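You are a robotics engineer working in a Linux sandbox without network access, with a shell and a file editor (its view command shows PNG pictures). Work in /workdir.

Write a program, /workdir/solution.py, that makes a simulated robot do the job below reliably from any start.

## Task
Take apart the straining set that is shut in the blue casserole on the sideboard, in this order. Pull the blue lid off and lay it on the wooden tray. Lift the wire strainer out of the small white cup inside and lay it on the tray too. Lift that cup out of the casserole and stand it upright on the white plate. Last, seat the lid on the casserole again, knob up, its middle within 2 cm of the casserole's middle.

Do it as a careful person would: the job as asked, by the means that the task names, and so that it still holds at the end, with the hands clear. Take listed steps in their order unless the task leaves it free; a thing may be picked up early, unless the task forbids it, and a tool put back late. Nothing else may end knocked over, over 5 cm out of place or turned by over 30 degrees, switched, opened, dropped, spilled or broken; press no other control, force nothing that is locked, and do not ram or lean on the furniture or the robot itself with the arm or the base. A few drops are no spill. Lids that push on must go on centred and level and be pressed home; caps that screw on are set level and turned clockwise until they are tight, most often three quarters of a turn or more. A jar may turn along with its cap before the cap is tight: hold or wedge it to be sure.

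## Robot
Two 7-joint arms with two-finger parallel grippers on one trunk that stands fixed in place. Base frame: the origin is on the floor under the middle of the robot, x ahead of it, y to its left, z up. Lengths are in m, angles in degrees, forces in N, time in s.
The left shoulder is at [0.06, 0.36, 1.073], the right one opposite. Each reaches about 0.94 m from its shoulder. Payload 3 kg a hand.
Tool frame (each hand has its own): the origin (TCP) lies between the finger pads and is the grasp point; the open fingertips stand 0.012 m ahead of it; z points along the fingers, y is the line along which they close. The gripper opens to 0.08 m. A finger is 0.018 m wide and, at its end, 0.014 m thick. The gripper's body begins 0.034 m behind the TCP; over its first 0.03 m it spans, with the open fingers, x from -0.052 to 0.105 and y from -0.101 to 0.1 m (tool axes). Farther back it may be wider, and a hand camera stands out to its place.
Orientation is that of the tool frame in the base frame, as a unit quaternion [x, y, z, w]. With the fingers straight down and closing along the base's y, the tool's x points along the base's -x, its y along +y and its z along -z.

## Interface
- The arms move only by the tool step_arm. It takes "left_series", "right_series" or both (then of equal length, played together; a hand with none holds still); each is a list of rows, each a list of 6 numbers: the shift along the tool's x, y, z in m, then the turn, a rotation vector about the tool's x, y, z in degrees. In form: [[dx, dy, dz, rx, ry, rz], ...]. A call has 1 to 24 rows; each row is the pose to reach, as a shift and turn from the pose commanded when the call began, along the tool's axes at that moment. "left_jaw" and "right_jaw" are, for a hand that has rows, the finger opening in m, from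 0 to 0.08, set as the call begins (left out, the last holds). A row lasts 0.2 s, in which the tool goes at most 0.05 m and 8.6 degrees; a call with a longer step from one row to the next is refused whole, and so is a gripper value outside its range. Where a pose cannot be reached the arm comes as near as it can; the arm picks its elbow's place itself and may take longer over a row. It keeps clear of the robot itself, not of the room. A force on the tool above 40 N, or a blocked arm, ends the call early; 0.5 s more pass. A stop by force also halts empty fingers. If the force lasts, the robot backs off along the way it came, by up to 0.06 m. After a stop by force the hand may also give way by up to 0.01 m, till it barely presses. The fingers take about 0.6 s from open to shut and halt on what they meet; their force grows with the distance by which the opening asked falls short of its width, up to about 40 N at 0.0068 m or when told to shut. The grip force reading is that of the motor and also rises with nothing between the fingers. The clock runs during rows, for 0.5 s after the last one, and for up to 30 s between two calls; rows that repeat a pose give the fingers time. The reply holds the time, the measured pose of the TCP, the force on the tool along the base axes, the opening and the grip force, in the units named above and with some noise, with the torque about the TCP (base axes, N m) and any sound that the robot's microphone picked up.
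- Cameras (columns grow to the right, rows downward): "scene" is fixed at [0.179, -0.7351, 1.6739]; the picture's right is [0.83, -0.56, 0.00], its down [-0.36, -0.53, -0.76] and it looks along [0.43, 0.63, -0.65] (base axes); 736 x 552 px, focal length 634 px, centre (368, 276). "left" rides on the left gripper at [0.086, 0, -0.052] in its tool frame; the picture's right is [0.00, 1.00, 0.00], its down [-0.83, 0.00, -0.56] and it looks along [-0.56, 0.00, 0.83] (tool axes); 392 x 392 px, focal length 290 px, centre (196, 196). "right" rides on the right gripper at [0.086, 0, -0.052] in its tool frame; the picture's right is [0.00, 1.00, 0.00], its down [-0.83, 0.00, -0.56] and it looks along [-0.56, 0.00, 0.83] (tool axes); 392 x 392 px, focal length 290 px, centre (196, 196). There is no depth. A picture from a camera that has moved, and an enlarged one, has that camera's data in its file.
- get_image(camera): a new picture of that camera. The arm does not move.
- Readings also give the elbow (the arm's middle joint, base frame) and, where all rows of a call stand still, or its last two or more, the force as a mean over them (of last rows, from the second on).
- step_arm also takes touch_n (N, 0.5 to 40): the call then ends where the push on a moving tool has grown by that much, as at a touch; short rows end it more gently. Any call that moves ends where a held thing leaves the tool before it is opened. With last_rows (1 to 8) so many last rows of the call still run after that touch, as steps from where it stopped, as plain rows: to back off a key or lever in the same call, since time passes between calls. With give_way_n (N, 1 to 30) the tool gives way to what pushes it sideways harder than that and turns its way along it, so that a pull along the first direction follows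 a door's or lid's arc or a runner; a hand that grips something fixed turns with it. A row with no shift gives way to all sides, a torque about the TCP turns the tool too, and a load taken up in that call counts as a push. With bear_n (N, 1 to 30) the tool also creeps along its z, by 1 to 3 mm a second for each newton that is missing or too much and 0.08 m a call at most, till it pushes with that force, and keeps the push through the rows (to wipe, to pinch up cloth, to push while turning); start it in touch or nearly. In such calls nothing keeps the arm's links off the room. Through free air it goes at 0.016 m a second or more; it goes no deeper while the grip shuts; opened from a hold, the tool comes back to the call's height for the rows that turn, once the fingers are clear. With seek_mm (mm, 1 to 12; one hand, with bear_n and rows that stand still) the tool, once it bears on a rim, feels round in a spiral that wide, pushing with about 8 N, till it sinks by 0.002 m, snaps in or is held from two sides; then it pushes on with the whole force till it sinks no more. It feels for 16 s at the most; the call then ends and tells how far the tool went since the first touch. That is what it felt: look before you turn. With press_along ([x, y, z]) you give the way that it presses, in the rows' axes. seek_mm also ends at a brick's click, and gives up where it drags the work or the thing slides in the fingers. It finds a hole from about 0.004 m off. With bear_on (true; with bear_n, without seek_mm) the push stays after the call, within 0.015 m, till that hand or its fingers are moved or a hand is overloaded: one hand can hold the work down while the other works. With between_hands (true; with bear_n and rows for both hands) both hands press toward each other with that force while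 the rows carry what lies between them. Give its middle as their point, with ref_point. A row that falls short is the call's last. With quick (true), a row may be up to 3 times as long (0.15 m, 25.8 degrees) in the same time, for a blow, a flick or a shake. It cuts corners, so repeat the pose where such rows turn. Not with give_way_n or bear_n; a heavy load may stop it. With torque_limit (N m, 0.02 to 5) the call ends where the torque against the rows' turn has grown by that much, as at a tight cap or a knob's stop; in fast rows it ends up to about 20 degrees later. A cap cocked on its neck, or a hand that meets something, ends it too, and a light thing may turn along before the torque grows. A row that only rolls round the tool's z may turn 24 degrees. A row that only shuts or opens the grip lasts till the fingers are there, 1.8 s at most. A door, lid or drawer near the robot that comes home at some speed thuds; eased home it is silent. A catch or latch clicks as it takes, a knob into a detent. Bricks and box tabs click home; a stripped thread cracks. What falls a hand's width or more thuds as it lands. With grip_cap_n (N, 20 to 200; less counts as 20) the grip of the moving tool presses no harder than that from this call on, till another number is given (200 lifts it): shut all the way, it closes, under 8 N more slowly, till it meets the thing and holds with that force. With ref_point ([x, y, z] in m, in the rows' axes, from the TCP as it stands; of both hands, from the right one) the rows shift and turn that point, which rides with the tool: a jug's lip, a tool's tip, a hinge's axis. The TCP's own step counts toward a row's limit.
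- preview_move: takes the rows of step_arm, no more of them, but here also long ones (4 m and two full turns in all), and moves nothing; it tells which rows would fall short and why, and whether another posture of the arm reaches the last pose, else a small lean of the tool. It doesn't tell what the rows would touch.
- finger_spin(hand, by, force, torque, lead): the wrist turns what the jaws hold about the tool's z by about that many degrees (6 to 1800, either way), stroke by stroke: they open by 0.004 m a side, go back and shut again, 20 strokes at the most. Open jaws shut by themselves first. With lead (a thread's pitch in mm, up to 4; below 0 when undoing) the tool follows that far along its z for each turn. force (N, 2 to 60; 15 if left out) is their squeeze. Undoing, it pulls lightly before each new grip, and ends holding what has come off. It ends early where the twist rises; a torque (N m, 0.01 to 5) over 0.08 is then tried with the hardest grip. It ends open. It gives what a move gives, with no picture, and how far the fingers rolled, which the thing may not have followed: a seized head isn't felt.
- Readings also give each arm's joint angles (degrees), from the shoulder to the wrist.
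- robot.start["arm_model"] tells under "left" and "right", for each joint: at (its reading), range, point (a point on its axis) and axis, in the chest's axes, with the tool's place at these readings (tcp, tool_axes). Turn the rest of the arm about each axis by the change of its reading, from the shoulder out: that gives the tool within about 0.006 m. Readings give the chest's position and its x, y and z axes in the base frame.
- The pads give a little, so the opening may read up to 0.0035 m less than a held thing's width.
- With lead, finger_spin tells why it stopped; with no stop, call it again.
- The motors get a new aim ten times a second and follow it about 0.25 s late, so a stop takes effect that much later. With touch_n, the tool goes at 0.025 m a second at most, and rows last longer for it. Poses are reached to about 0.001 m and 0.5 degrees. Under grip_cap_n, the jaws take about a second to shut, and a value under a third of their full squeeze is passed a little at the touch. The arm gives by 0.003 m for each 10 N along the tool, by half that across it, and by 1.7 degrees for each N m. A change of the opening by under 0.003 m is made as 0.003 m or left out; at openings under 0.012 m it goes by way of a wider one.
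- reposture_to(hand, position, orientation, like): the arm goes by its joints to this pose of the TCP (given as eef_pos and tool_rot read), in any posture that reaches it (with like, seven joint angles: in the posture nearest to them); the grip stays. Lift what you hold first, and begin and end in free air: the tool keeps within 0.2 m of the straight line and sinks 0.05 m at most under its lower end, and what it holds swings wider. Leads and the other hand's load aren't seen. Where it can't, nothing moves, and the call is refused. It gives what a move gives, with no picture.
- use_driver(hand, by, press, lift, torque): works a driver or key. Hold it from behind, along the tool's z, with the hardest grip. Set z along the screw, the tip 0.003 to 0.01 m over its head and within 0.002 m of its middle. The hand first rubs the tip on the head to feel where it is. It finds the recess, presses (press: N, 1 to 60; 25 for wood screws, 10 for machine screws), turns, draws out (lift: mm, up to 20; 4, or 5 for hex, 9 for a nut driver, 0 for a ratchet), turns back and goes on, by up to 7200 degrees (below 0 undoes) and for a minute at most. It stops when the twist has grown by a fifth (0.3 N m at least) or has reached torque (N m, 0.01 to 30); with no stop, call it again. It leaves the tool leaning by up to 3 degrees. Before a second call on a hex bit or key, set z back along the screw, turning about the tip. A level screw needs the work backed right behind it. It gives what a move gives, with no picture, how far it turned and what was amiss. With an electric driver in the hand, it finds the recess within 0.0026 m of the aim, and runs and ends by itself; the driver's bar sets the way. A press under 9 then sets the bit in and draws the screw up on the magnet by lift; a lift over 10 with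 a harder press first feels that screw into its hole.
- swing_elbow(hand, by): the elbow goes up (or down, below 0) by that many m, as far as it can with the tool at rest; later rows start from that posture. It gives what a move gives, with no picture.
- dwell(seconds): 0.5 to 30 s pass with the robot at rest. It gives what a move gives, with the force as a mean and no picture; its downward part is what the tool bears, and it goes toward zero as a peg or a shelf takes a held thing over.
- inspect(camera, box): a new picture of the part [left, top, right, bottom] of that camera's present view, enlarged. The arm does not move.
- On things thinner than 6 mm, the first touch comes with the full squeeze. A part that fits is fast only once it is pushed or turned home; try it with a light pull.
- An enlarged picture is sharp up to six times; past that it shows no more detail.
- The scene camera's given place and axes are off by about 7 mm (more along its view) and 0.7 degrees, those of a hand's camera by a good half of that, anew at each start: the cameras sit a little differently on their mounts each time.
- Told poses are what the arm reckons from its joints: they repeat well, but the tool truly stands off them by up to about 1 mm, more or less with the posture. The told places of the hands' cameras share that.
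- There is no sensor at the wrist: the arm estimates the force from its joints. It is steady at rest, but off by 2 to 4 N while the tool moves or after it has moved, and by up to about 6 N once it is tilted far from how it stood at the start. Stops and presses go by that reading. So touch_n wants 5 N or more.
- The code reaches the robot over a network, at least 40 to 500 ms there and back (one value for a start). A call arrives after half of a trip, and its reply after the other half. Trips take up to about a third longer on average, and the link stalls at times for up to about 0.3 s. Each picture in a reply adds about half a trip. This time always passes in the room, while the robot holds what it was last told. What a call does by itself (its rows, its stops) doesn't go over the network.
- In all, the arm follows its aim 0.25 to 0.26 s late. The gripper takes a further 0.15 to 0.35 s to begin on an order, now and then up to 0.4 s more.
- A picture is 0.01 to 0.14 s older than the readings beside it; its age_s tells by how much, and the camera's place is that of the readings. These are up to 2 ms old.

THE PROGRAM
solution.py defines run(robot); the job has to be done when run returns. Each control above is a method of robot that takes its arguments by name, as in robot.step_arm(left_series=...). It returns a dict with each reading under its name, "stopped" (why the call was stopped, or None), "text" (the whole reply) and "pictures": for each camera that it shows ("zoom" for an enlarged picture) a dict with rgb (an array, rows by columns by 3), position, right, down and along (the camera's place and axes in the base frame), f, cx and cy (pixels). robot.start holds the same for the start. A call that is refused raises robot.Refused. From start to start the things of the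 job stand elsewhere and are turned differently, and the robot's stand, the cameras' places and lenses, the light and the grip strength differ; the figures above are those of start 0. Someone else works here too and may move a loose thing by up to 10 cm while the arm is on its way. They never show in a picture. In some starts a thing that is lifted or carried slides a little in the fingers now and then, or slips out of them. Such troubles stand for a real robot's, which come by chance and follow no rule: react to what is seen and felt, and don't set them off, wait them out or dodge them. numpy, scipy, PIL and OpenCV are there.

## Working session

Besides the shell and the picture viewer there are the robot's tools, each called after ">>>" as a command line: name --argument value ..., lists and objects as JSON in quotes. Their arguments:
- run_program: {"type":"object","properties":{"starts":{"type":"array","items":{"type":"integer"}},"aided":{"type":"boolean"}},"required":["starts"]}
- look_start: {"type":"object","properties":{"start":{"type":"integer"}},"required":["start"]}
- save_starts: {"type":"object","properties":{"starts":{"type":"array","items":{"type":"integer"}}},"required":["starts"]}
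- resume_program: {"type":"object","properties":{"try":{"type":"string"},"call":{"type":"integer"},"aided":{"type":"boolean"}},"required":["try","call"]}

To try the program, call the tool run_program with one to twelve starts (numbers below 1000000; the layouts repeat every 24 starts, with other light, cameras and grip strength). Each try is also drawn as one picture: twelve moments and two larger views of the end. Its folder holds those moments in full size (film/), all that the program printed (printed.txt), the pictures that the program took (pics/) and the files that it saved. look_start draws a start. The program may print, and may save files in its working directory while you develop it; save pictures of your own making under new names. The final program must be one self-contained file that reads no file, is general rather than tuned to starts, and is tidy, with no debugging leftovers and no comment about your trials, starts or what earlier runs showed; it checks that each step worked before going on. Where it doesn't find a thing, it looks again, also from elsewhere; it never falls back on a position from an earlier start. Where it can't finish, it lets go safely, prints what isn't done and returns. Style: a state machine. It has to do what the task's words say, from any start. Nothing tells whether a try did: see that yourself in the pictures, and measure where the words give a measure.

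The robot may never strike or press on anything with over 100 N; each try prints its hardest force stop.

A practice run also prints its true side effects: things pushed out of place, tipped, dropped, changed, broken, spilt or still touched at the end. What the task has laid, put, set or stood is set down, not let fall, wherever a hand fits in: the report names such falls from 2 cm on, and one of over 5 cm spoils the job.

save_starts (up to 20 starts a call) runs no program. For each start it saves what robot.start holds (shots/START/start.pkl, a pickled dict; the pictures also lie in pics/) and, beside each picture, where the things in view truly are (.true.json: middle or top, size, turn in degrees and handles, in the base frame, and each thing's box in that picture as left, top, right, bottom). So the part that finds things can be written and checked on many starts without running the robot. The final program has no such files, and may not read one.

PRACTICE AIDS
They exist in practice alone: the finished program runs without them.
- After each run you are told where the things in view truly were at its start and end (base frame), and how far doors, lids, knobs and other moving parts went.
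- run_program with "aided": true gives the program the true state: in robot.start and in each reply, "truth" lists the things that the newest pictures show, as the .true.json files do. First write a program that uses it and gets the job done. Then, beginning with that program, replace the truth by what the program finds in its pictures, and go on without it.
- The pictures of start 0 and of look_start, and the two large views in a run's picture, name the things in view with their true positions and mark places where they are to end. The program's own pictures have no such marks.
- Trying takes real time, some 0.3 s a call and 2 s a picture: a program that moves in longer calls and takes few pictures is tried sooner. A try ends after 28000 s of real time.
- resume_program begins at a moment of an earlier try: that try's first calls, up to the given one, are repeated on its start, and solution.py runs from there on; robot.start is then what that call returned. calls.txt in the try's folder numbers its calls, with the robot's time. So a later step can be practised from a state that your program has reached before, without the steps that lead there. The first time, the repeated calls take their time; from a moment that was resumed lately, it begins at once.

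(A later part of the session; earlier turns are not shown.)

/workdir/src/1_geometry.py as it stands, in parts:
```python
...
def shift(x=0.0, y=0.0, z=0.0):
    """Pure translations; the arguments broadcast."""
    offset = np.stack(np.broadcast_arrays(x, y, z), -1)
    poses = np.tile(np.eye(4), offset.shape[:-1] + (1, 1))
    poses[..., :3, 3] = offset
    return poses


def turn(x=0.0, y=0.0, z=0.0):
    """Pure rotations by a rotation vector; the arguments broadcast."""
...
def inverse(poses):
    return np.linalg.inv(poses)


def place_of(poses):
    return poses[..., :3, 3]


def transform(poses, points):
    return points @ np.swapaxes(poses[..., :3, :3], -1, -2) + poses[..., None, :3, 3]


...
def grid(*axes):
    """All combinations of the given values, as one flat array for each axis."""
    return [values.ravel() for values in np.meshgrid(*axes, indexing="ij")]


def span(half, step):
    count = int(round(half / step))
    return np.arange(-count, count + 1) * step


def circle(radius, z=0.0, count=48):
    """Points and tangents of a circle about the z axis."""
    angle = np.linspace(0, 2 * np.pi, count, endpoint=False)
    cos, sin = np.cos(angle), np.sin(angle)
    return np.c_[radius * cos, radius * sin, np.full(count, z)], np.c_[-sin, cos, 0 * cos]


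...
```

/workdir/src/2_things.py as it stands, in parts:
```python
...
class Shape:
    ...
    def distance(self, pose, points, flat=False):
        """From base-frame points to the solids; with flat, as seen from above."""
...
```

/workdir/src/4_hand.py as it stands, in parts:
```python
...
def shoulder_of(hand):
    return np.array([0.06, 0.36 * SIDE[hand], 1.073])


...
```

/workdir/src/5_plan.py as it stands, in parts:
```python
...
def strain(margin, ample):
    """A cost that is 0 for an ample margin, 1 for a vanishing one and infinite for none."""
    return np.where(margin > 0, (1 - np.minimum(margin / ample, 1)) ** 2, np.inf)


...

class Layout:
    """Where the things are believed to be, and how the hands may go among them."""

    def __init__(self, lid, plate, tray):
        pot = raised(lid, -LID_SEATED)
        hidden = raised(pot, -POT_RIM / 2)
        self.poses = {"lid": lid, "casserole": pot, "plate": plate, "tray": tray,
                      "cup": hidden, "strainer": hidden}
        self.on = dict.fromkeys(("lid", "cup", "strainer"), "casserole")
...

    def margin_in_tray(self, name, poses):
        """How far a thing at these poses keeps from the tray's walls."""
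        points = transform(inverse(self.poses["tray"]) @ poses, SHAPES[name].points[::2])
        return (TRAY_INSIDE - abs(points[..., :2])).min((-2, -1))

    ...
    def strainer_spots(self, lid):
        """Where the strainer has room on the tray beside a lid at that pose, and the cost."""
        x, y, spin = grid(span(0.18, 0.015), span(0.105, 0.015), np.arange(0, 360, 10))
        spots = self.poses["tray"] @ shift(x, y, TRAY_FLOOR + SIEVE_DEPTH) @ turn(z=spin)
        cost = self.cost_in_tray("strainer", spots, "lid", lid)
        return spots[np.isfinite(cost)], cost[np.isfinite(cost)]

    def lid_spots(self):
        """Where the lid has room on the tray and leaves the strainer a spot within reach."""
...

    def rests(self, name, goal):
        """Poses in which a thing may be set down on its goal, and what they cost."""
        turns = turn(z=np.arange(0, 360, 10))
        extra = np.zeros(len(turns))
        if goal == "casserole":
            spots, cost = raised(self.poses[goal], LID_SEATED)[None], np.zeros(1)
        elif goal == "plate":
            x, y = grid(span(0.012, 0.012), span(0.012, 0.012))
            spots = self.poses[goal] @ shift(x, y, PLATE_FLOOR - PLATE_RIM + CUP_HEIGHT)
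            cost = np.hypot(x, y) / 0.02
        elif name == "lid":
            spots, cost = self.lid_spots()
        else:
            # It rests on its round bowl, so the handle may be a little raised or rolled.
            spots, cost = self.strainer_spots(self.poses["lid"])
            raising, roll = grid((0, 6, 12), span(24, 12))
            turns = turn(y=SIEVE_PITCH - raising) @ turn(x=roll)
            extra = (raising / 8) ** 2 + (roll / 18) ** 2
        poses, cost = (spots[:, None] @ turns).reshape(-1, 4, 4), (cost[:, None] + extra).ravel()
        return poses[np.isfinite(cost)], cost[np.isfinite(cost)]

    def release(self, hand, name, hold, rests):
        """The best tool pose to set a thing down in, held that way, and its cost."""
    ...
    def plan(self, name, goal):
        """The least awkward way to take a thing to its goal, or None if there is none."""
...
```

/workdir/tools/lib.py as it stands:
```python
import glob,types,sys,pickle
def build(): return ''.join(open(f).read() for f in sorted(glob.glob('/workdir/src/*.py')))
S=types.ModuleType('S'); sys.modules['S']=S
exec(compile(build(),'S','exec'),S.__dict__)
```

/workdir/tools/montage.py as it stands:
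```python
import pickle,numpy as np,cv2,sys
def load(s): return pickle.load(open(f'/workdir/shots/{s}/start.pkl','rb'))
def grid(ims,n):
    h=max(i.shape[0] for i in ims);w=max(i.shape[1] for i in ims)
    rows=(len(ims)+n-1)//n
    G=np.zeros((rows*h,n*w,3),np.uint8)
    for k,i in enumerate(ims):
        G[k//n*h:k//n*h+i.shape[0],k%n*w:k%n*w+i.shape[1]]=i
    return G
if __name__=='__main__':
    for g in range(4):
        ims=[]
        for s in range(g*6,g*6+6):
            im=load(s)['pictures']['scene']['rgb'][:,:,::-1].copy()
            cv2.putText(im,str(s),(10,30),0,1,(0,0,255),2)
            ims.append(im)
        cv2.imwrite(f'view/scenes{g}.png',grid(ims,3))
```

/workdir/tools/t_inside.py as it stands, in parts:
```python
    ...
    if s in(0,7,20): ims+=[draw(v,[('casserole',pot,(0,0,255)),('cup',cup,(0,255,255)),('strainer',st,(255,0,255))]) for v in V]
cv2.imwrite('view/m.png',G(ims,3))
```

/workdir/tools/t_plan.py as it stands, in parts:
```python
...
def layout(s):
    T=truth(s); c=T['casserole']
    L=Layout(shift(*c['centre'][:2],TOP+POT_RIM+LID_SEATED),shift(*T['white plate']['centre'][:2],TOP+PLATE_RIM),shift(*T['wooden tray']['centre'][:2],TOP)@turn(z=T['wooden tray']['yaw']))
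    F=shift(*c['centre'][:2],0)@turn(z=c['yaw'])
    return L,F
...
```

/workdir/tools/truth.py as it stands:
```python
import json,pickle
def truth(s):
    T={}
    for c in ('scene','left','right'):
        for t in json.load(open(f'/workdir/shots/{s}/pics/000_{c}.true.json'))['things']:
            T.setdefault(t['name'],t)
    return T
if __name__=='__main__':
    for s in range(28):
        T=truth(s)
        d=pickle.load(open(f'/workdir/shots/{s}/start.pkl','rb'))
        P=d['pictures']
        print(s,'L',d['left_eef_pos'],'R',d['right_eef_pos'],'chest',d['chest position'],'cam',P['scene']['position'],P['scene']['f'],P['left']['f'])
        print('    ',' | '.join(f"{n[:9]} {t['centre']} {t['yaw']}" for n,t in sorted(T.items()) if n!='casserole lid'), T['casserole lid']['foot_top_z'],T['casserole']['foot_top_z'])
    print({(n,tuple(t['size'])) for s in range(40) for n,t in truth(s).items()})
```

```bash
cd /workdir && cat > tools/t_map.py <<'E'
import sys,time; sys.path.insert(0,'tools')
from t_plan import *
from montage import grid as G
ims=[]
for s in (0,5,19,20,21,2):
    L,F=layout(s); im=np.full((700,700,3),255,np.uint8)
    P=lambda p:(int(350-(p[1]+.05)*500),int(680-p[0]*500))
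    for n in('casserole','plate','tray'):
        for p in transform(L.poses[n],SHAPES[n].points): cv2.circle(im,P(p),2,(0,0,0),-1)
    for h in SIDE:
        cv2.circle(im,P(shoulder_of(h)),5,(0,0,255),-1)
    for r in(.8,.85,.9,.95): cv2.circle(im,P(shoulder_of('right')),int(r*500),(200,200,255),1)
    spots,cost=L.lid_spots()
    for sp,c in zip(spots,cost):
        lo,ic=L.strainer_spots(sp); hd=place_of(lo@shift(x=.058)); far=np.linalg.norm((hd-shoulder_of('right'))[:,:2],axis=1)
        print(s,np.round(place_of(inverse(L.poses['tray'])@sp)[:2],3),'lid d %.3f'%np.linalg.norm((place_of(sp)-shoulder_of('right'))[:2]),'str d %.3f'%far.min(),'cost %.1f'%c) if s in(0,20) else 0
    p=L.plan('lid','tray'); lp=p.release@inverse(p.hold)
    for q in transform(lp,SHAPES['lid'].points): cv2.circle(im,P(q),2,(255,0,0),-1)
    cv2.putText(im,str(s),(10,30),0,1,(0,0,255),2); ims.append(im)
cv2.imwrite('view/m.png',G(ims,3))
E
python3 tools/t_map.py
```

```text
0 [-0.086 -0.008] lid d 0.955 str d 0.728 cost 1.4
0 [-0.086 -0.   ] lid d 0.950 str d 0.728 cost 1.4
0 [-0.086  0.008] lid d 0.944 str d 0.728 cost 1.4
0 [-0.078 -0.008] lid d 0.950 str d 0.728 cost 0.6
0 [-0.078 -0.   ] lid d 0.944 str d 0.728 cost 0.0
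0 [-0.078  0.008] lid d 0.938 str d 0.728 cost 0.6
0 [ 0.078 -0.008] lid d 0.851 str d 0.854 cost 7.2
0 [ 0.078 -0.   ] lid d 0.845 str d 0.863 cost 6.9
0 [0.078 0.008] lid d 0.838 str d 0.873 cost 7.8
0 [ 0.086 -0.008] lid d 0.847 str d 0.843 cost 7.6
0 [ 0.086 -0.   ] lid d 0.840 str d 0.854 cost 8.0
0 [0.086 0.008] lid d 0.834 str d 0.863 cost 8.2
20 [-0.086 -0.008] lid d 0.987 str d 0.741 cost 1.4
20 [-0.086  0.   ] lid d 0.991 str d 0.741 cost 1.4
20 [-0.086  0.008] lid d 0.996 str d 0.741 cost 1.4
20 [-0.078 -0.008] lid d 0.980 str d 0.741 cost 0.7
20 [-0.078  0.   ] lid d 0.985 str d 0.741 cost 0.1
20 [-0.078  0.008] lid d 0.989 str d 0.741 cost 0.7
20 [ 0.078 -0.008] lid d 0.852 str d 0.925 cost 10.5
20 [0.078 0.   ] lid d 0.857 str d 0.915 cost 9.7
20 [0.078 0.008] lid d 0.862 str d 0.906 cost 10.0
20 [ 0.086 -0.008] lid d 0.846 str d 0.915 cost 11.0
20 [0.086 0.   ] lid d 0.851 str d 0.906 cost 10.7
20 [0.086 0.008] lid d 0.856 str d 0.893 cost 10.3
```

View /workdir/view/m.png

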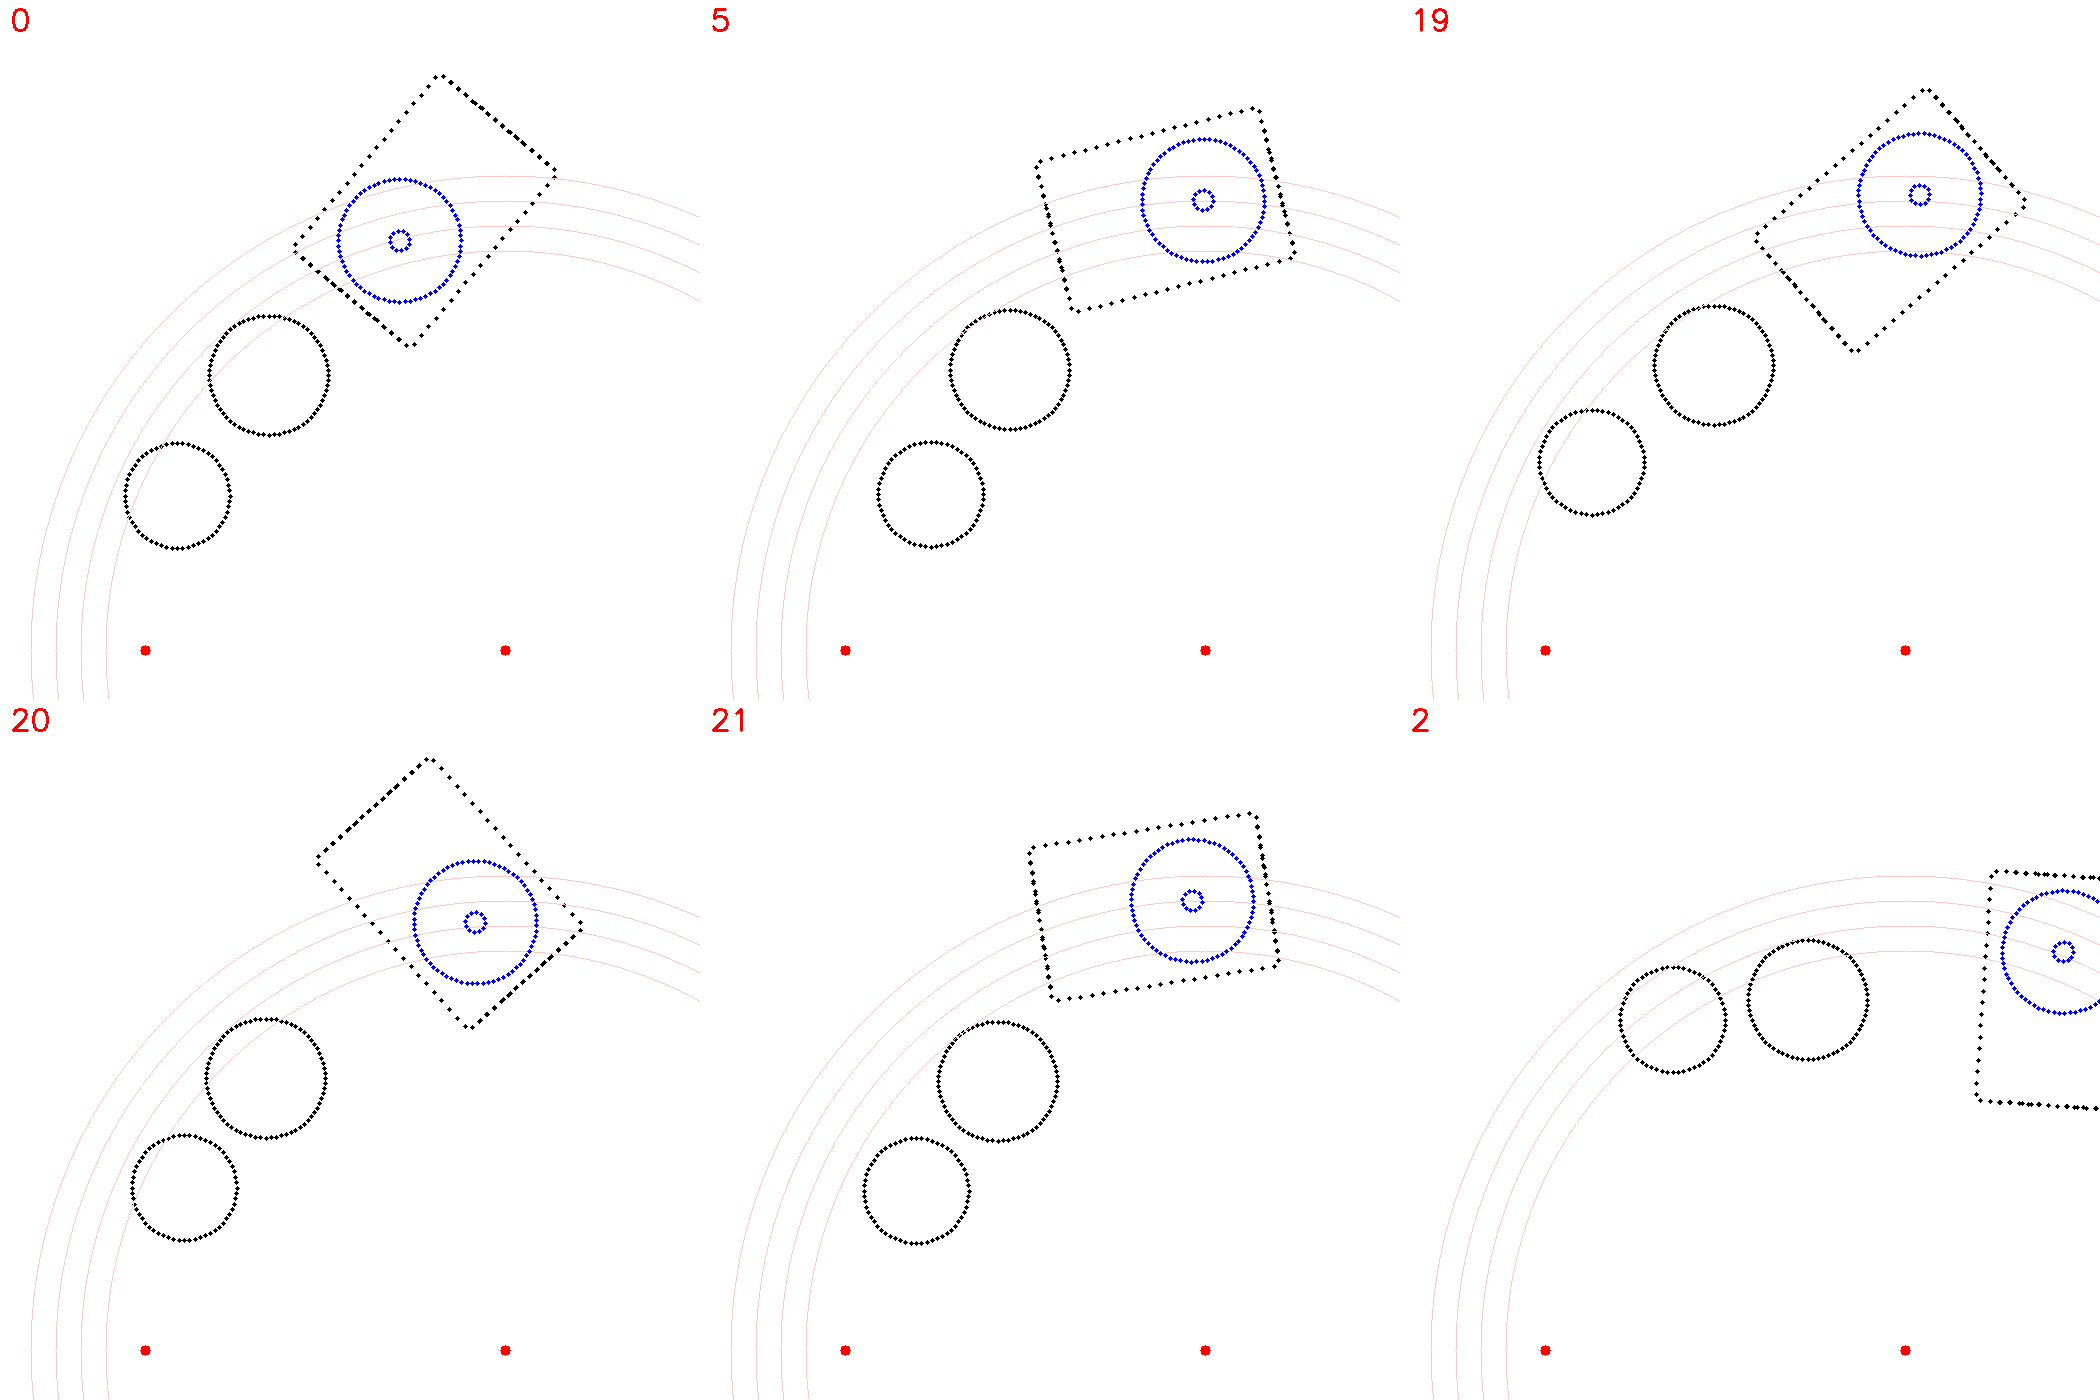

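```bash
cd /workdir && python3 - <<'E'
s=open('src/5_plan.py').read()
s=s.replace('''    """A cost that is 0 for an ample margin, 1 for a vanishing one and infinite for none."""
    return np.where(margin > 0, (1 - np.minimum(margin / ample, 1)) ** 2, np.inf)
''','''    """A cost that is 0 for an ample margin and grows without bound as the margin vanishes."""
    share = np.clip(margin / ample, 1e-9, 1)
    return np.where(margin > 0, share - 1 - np.log(share), np.inf)
''')
a=s.index('    def margin_in_tray(self'); b=s.index('    def rests(self')
s=s[:a]+'''    def tray_spots(self, name):
        """Where a thing has room on the tray beside the other one, and what that costs."""
        tray, other = self.poses["tray"], "lid" if name == "strainer" else "strainer"
        spots, outlines, cost = TRAY_SPOTS[name]
        if self.on[other] == "tray":
            gap = SHAPES[other].distance(inverse(tray) @ self.poses[other], outlines, flat=True)
            cost = cost + 3 * strain(gap.min(-1) - 0.005, 0.025)
        elif name == "lid":
            cost = cost + self.cost_to_strainer(spots)
        return tray @ spots[np.isfinite(cost)], cost[np.isfinite(cost)]

    def cost_to_strainer(self, lids):
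        """For spots of the lid on the tray, how awkward the strainer's best spot then is."""
        spots, outlines, cost = TRAY_SPOTS["strainer"]
        handles = place_of(self.poses["tray"] @ spots @ shift(x=SIEVE_GRIPS[0]))
        far = np.min([np.linalg.norm((handles - shoulder_of(hand))[:, :2], axis=1)
                      for hand in SIDE], axis=0)
        cost = cost + 3 * strain(0.86 - far, 0.1)
        outlines, cost = outlines[np.isfinite(cost), :, :2], cost[np.isfinite(cost)]
        gaps = (np.linalg.norm(outlines - lid[:2, 3], axis=-1).min(-1) - LID_RADIUS for lid in lids)
        return np.array([np.min(cost + 3 * strain(gap - 0.005, 0.025), initial=30) for gap in gaps])

'''+s[b:]
s=s.replace("spots, cost = self.lid_spots()","spots, cost = self.tray_spots(name)").replace('spots, cost = self.strainer_spots(self.poses["lid"])','spots, cost = self.tray_spots(name)')
s=s.replace('''class Layout:''','''def margin_in_tray(points):
    """How far outlines, given in the tray's frame, keep from its walls."""
    return (TRAY_INSIDE - abs(points[..., :2])).min((-2, -1))


def spots_in_tray(name, height, step, headings):
    """Poses of a thing within the tray, in its frame, with their outlines and costs."""
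    x, y, heading = grid(span(TRAY_INSIDE[0], step[0]), span(TRAY_INSIDE[1], step[1]), headings)
    spots = shift(x, y, TRAY_FLOOR + height) @ turn(z=heading)
    outlines = transform(spots, SHAPES[name].points[::2])
    cost = 3 * strain(margin_in_tray(outlines) - 0.005, 0.013)
    fits = np.isfinite(cost)
    return spots[fits], outlines[fits], cost[fits]


TRAY_SPOTS = {"lid": spots_in_tray("lid", LID_SKIRT, (0.01, 0.005), [0]),
              "strainer": spots_in_tray("strainer", SIEVE_DEPTH, (0.008, 0.008), range(0, 360, 10))}


class Layout:''')
open('src/5_plan.py','w').write(s)
E
python3 tools/t_plan.py > /tmp/plan.txt; grep -E "^( 0| 2| 4| 5| 8|19|20|21) " /tmp/plan.txt; grep -c NONE /tmp/plan.txt
```

```text
 0 lid      right 1.7 [lean 35 tw  -79 sp  39 b 29 f 69 rm  82] [lean 35 tw    1 sp  21 b 32 f 37 rm  99]  
 0 strainer right 4.5 [lean 20 tw  -84 sp  50 b 12 f  7 rm  19] [lean 16 tw  -42 sp  37 b 11 f  7 rm 136] s 0.058 z [ 0.31  0.34 -0.89] x -1.0 
 0 cup      left  2.4 [lean 12 tw   -2 sp  86 b  8 f 28 rm  23] [lean 12 tw  -49 sp  39 b 36 f 15 rm  25]  
 0 lid      right 1.3 [lean 35 tw    1 sp  21 b 32 f 37 rm  99] [lean 35 tw  -79 sp  39 b 29 f 69 rm  82]  2.6s
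 2 lid      right 0.1 [lean 10 tw   -5 sp  72 b 75 f 69 rm  99] [lean 10 tw    1 sp  56 b 62 f 38 rm  53]  
 2 strainer right 4.2 [lean 20 tw  -67 sp  41 b 12 f  7 rm  31] [lean 16 tw   81 sp  53 b 11 f 10 rm 134] s 0.058 z [ 0.31  0.34 -0.89] x -1.0 
 2 cup      right 2.7 [lean 12 tw  -50 sp  61 b  8 f 28 rm  38] [lean 12 tw   86 sp  42 b 37 f 15 rm  35]  
 2 lid      right 0.1 [lean 10 tw    1 sp  56 b 62 f 38 rm  53] [lean 10 tw   -5 sp  72 b 75 f 69 rm  99]  3.0s
 4 lid      right 0.0 [lean  0 tw    4 sp  74 b 79 f 69 rm 150] [lean  0 tw   -2 sp  72 b 66 f 39 rm  70]  
 4 strainer right 2.1 [lean 20 tw  -54 sp  59 b 14 f  7 rm 115] [lean 11 tw -104 sp  37 b 21 f 10 rm  69] s 0.058 z [ 0.41  0.33 -0.85] x -0.9 
 4 cup      left  2.6 [lean 12 tw  -37 sp  96 b  8 f 28 rm 113] [lean 12 tw   83 sp  49 b 57 f 15 rm  11]  
 4 lid      right 0.0 [lean  0 tw   -2 sp  72 b 66 f 39 rm  70] [lean  0 tw    4 sp  74 b 79 f 69 rm 150]  3.7s
 5 lid      right 1.5 [lean 30 tw   79 sp  45 b 38 f 69 rm 125] [lean 30 tw   -7 sp  24 b 21 f 37 rm 137]  
 5 strainer right 4.3 [lean 28 tw   86 sp  41 b 16 f  7 rm 109] [lean 29 tw -128 sp  21 b 14 f 15 rm  40] s 0.058 z [ 0.59  0.37 -0.72] x 0.8 
 5 cup      left  2.3 [lean 12 tw    3 sp  97 b  8 f 28 rm 108] [lean 12 tw    1 sp  54 b 57 f 15 rm  89]  
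 5 lid      right 1.0 [lean 30 tw   -7 sp  24 b 21 f 37 rm 137] [lean 30 tw   79 sp  45 b 38 f 69 rm 125]  2.8s
 8 lid      right 0.0 [lean  0 tw    1 sp  86 b 79 f 69 rm 135] [lean  0 tw    4 sp  62 b 66 f 39 rm  84]  
 8 strainer right 2.1 [lean 23 tw  -55 sp 114 b 15 f  6 rm  73] [lean  5 tw  -98 sp  28 b 22 f 11 rm  93] s 0.058 z [ 0.31  0.39 -0.87] x -1.0 
 8 cup      left  2.5 [lean 12 tw  -31 sp  97 b  8 f 28 rm  90] [lean 12 tw   77 sp  43 b 57 f 15 rm  13]  
 8 lid      right 0.0 [lean  0 tw    4 sp  62 b 66 f 39 rm  84] [lean  0 tw    1 sp  86 b 79 f 69 rm 135]  3.5s
19 lid      right 0.8 [lean 25 tw   58 sp  37 b 47 f 69 rm  60] [lean 25 tw    1 sp  27 b 44 f 37 rm  92]  
19 strainer right 3.7 [lean 25 tw  -86 sp  81 b 12 f  5 rm   8] [lean 13 tw  -47 sp  50 b 13 f  9 rm 127] s 0.058 z [ 0.21  0.4  -0.89] x -1.0 
19 cup      right 2.4 [lean 12 tw   52 sp  90 b  8 f 28 rm  24] [lean 12 tw  -24 sp  55 b 57 f 15 rm  27]  
19 lid      right 0.7 [lean 25 tw    1 sp  27 b 44 f 37 rm  92] [lean 25 tw   58 sp  37 b 47 f 69 rm  60]  2.8s
20 lid      right 3.5 [lean 40 tw  -89 sp  35 b 21 f 69 rm 138] [lean 40 tw   12 sp  13 b 26 f 37 rm  92]  
20 strainer right 6.1 [lean 20 tw  -84 sp  50 b 12 f  7 rm  65] [lean 16 tw   58 sp  34 b 11 f  5 rm 124] s 0.058 z [ 0.31  0.34 -0.89] x -1.0 
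20 cup      left  2.3 [lean 12 tw   -2 sp  85 b  8 f 28 rm  71] [lean 12 tw   -2 sp  46 b 56 f 15 rm  21]  
20 lid      right 2.3 [lean 40 tw   12 sp  13 b 15 f 37 rm  92] [lean 40 tw  -89 sp  35 b 21 f 69 rm 138]  2.1s
21 lid      right 2.4 [lean 40 tw  -96 sp  38 b 21 f 69 rm 188] [lean 40 tw    5 sp  14 b 21 f 37 rm 139]  
21 strainer right 4.2 [lean 25 tw  -83 sp  85 b 12 f  5 rm  96] [lean 13 tw -120 sp  32 b 14 f  9 rm  23] s 0.058 z [ 0.21  0.4  -0.89] x -1.0 
21 cup      left  2.3 [lean 12 tw    2 sp  90 b  8 f 28 rm 121] [lean 12 tw   -2 sp  54 b 57 f 15 rm  72]  
21 lid      right 2.0 [lean 40 tw    5 sp  14 b 21 f 37 rm 139] [lean 40 tw  -96 sp  38 b 21 f 69 rm 188]  2.4s
0
```

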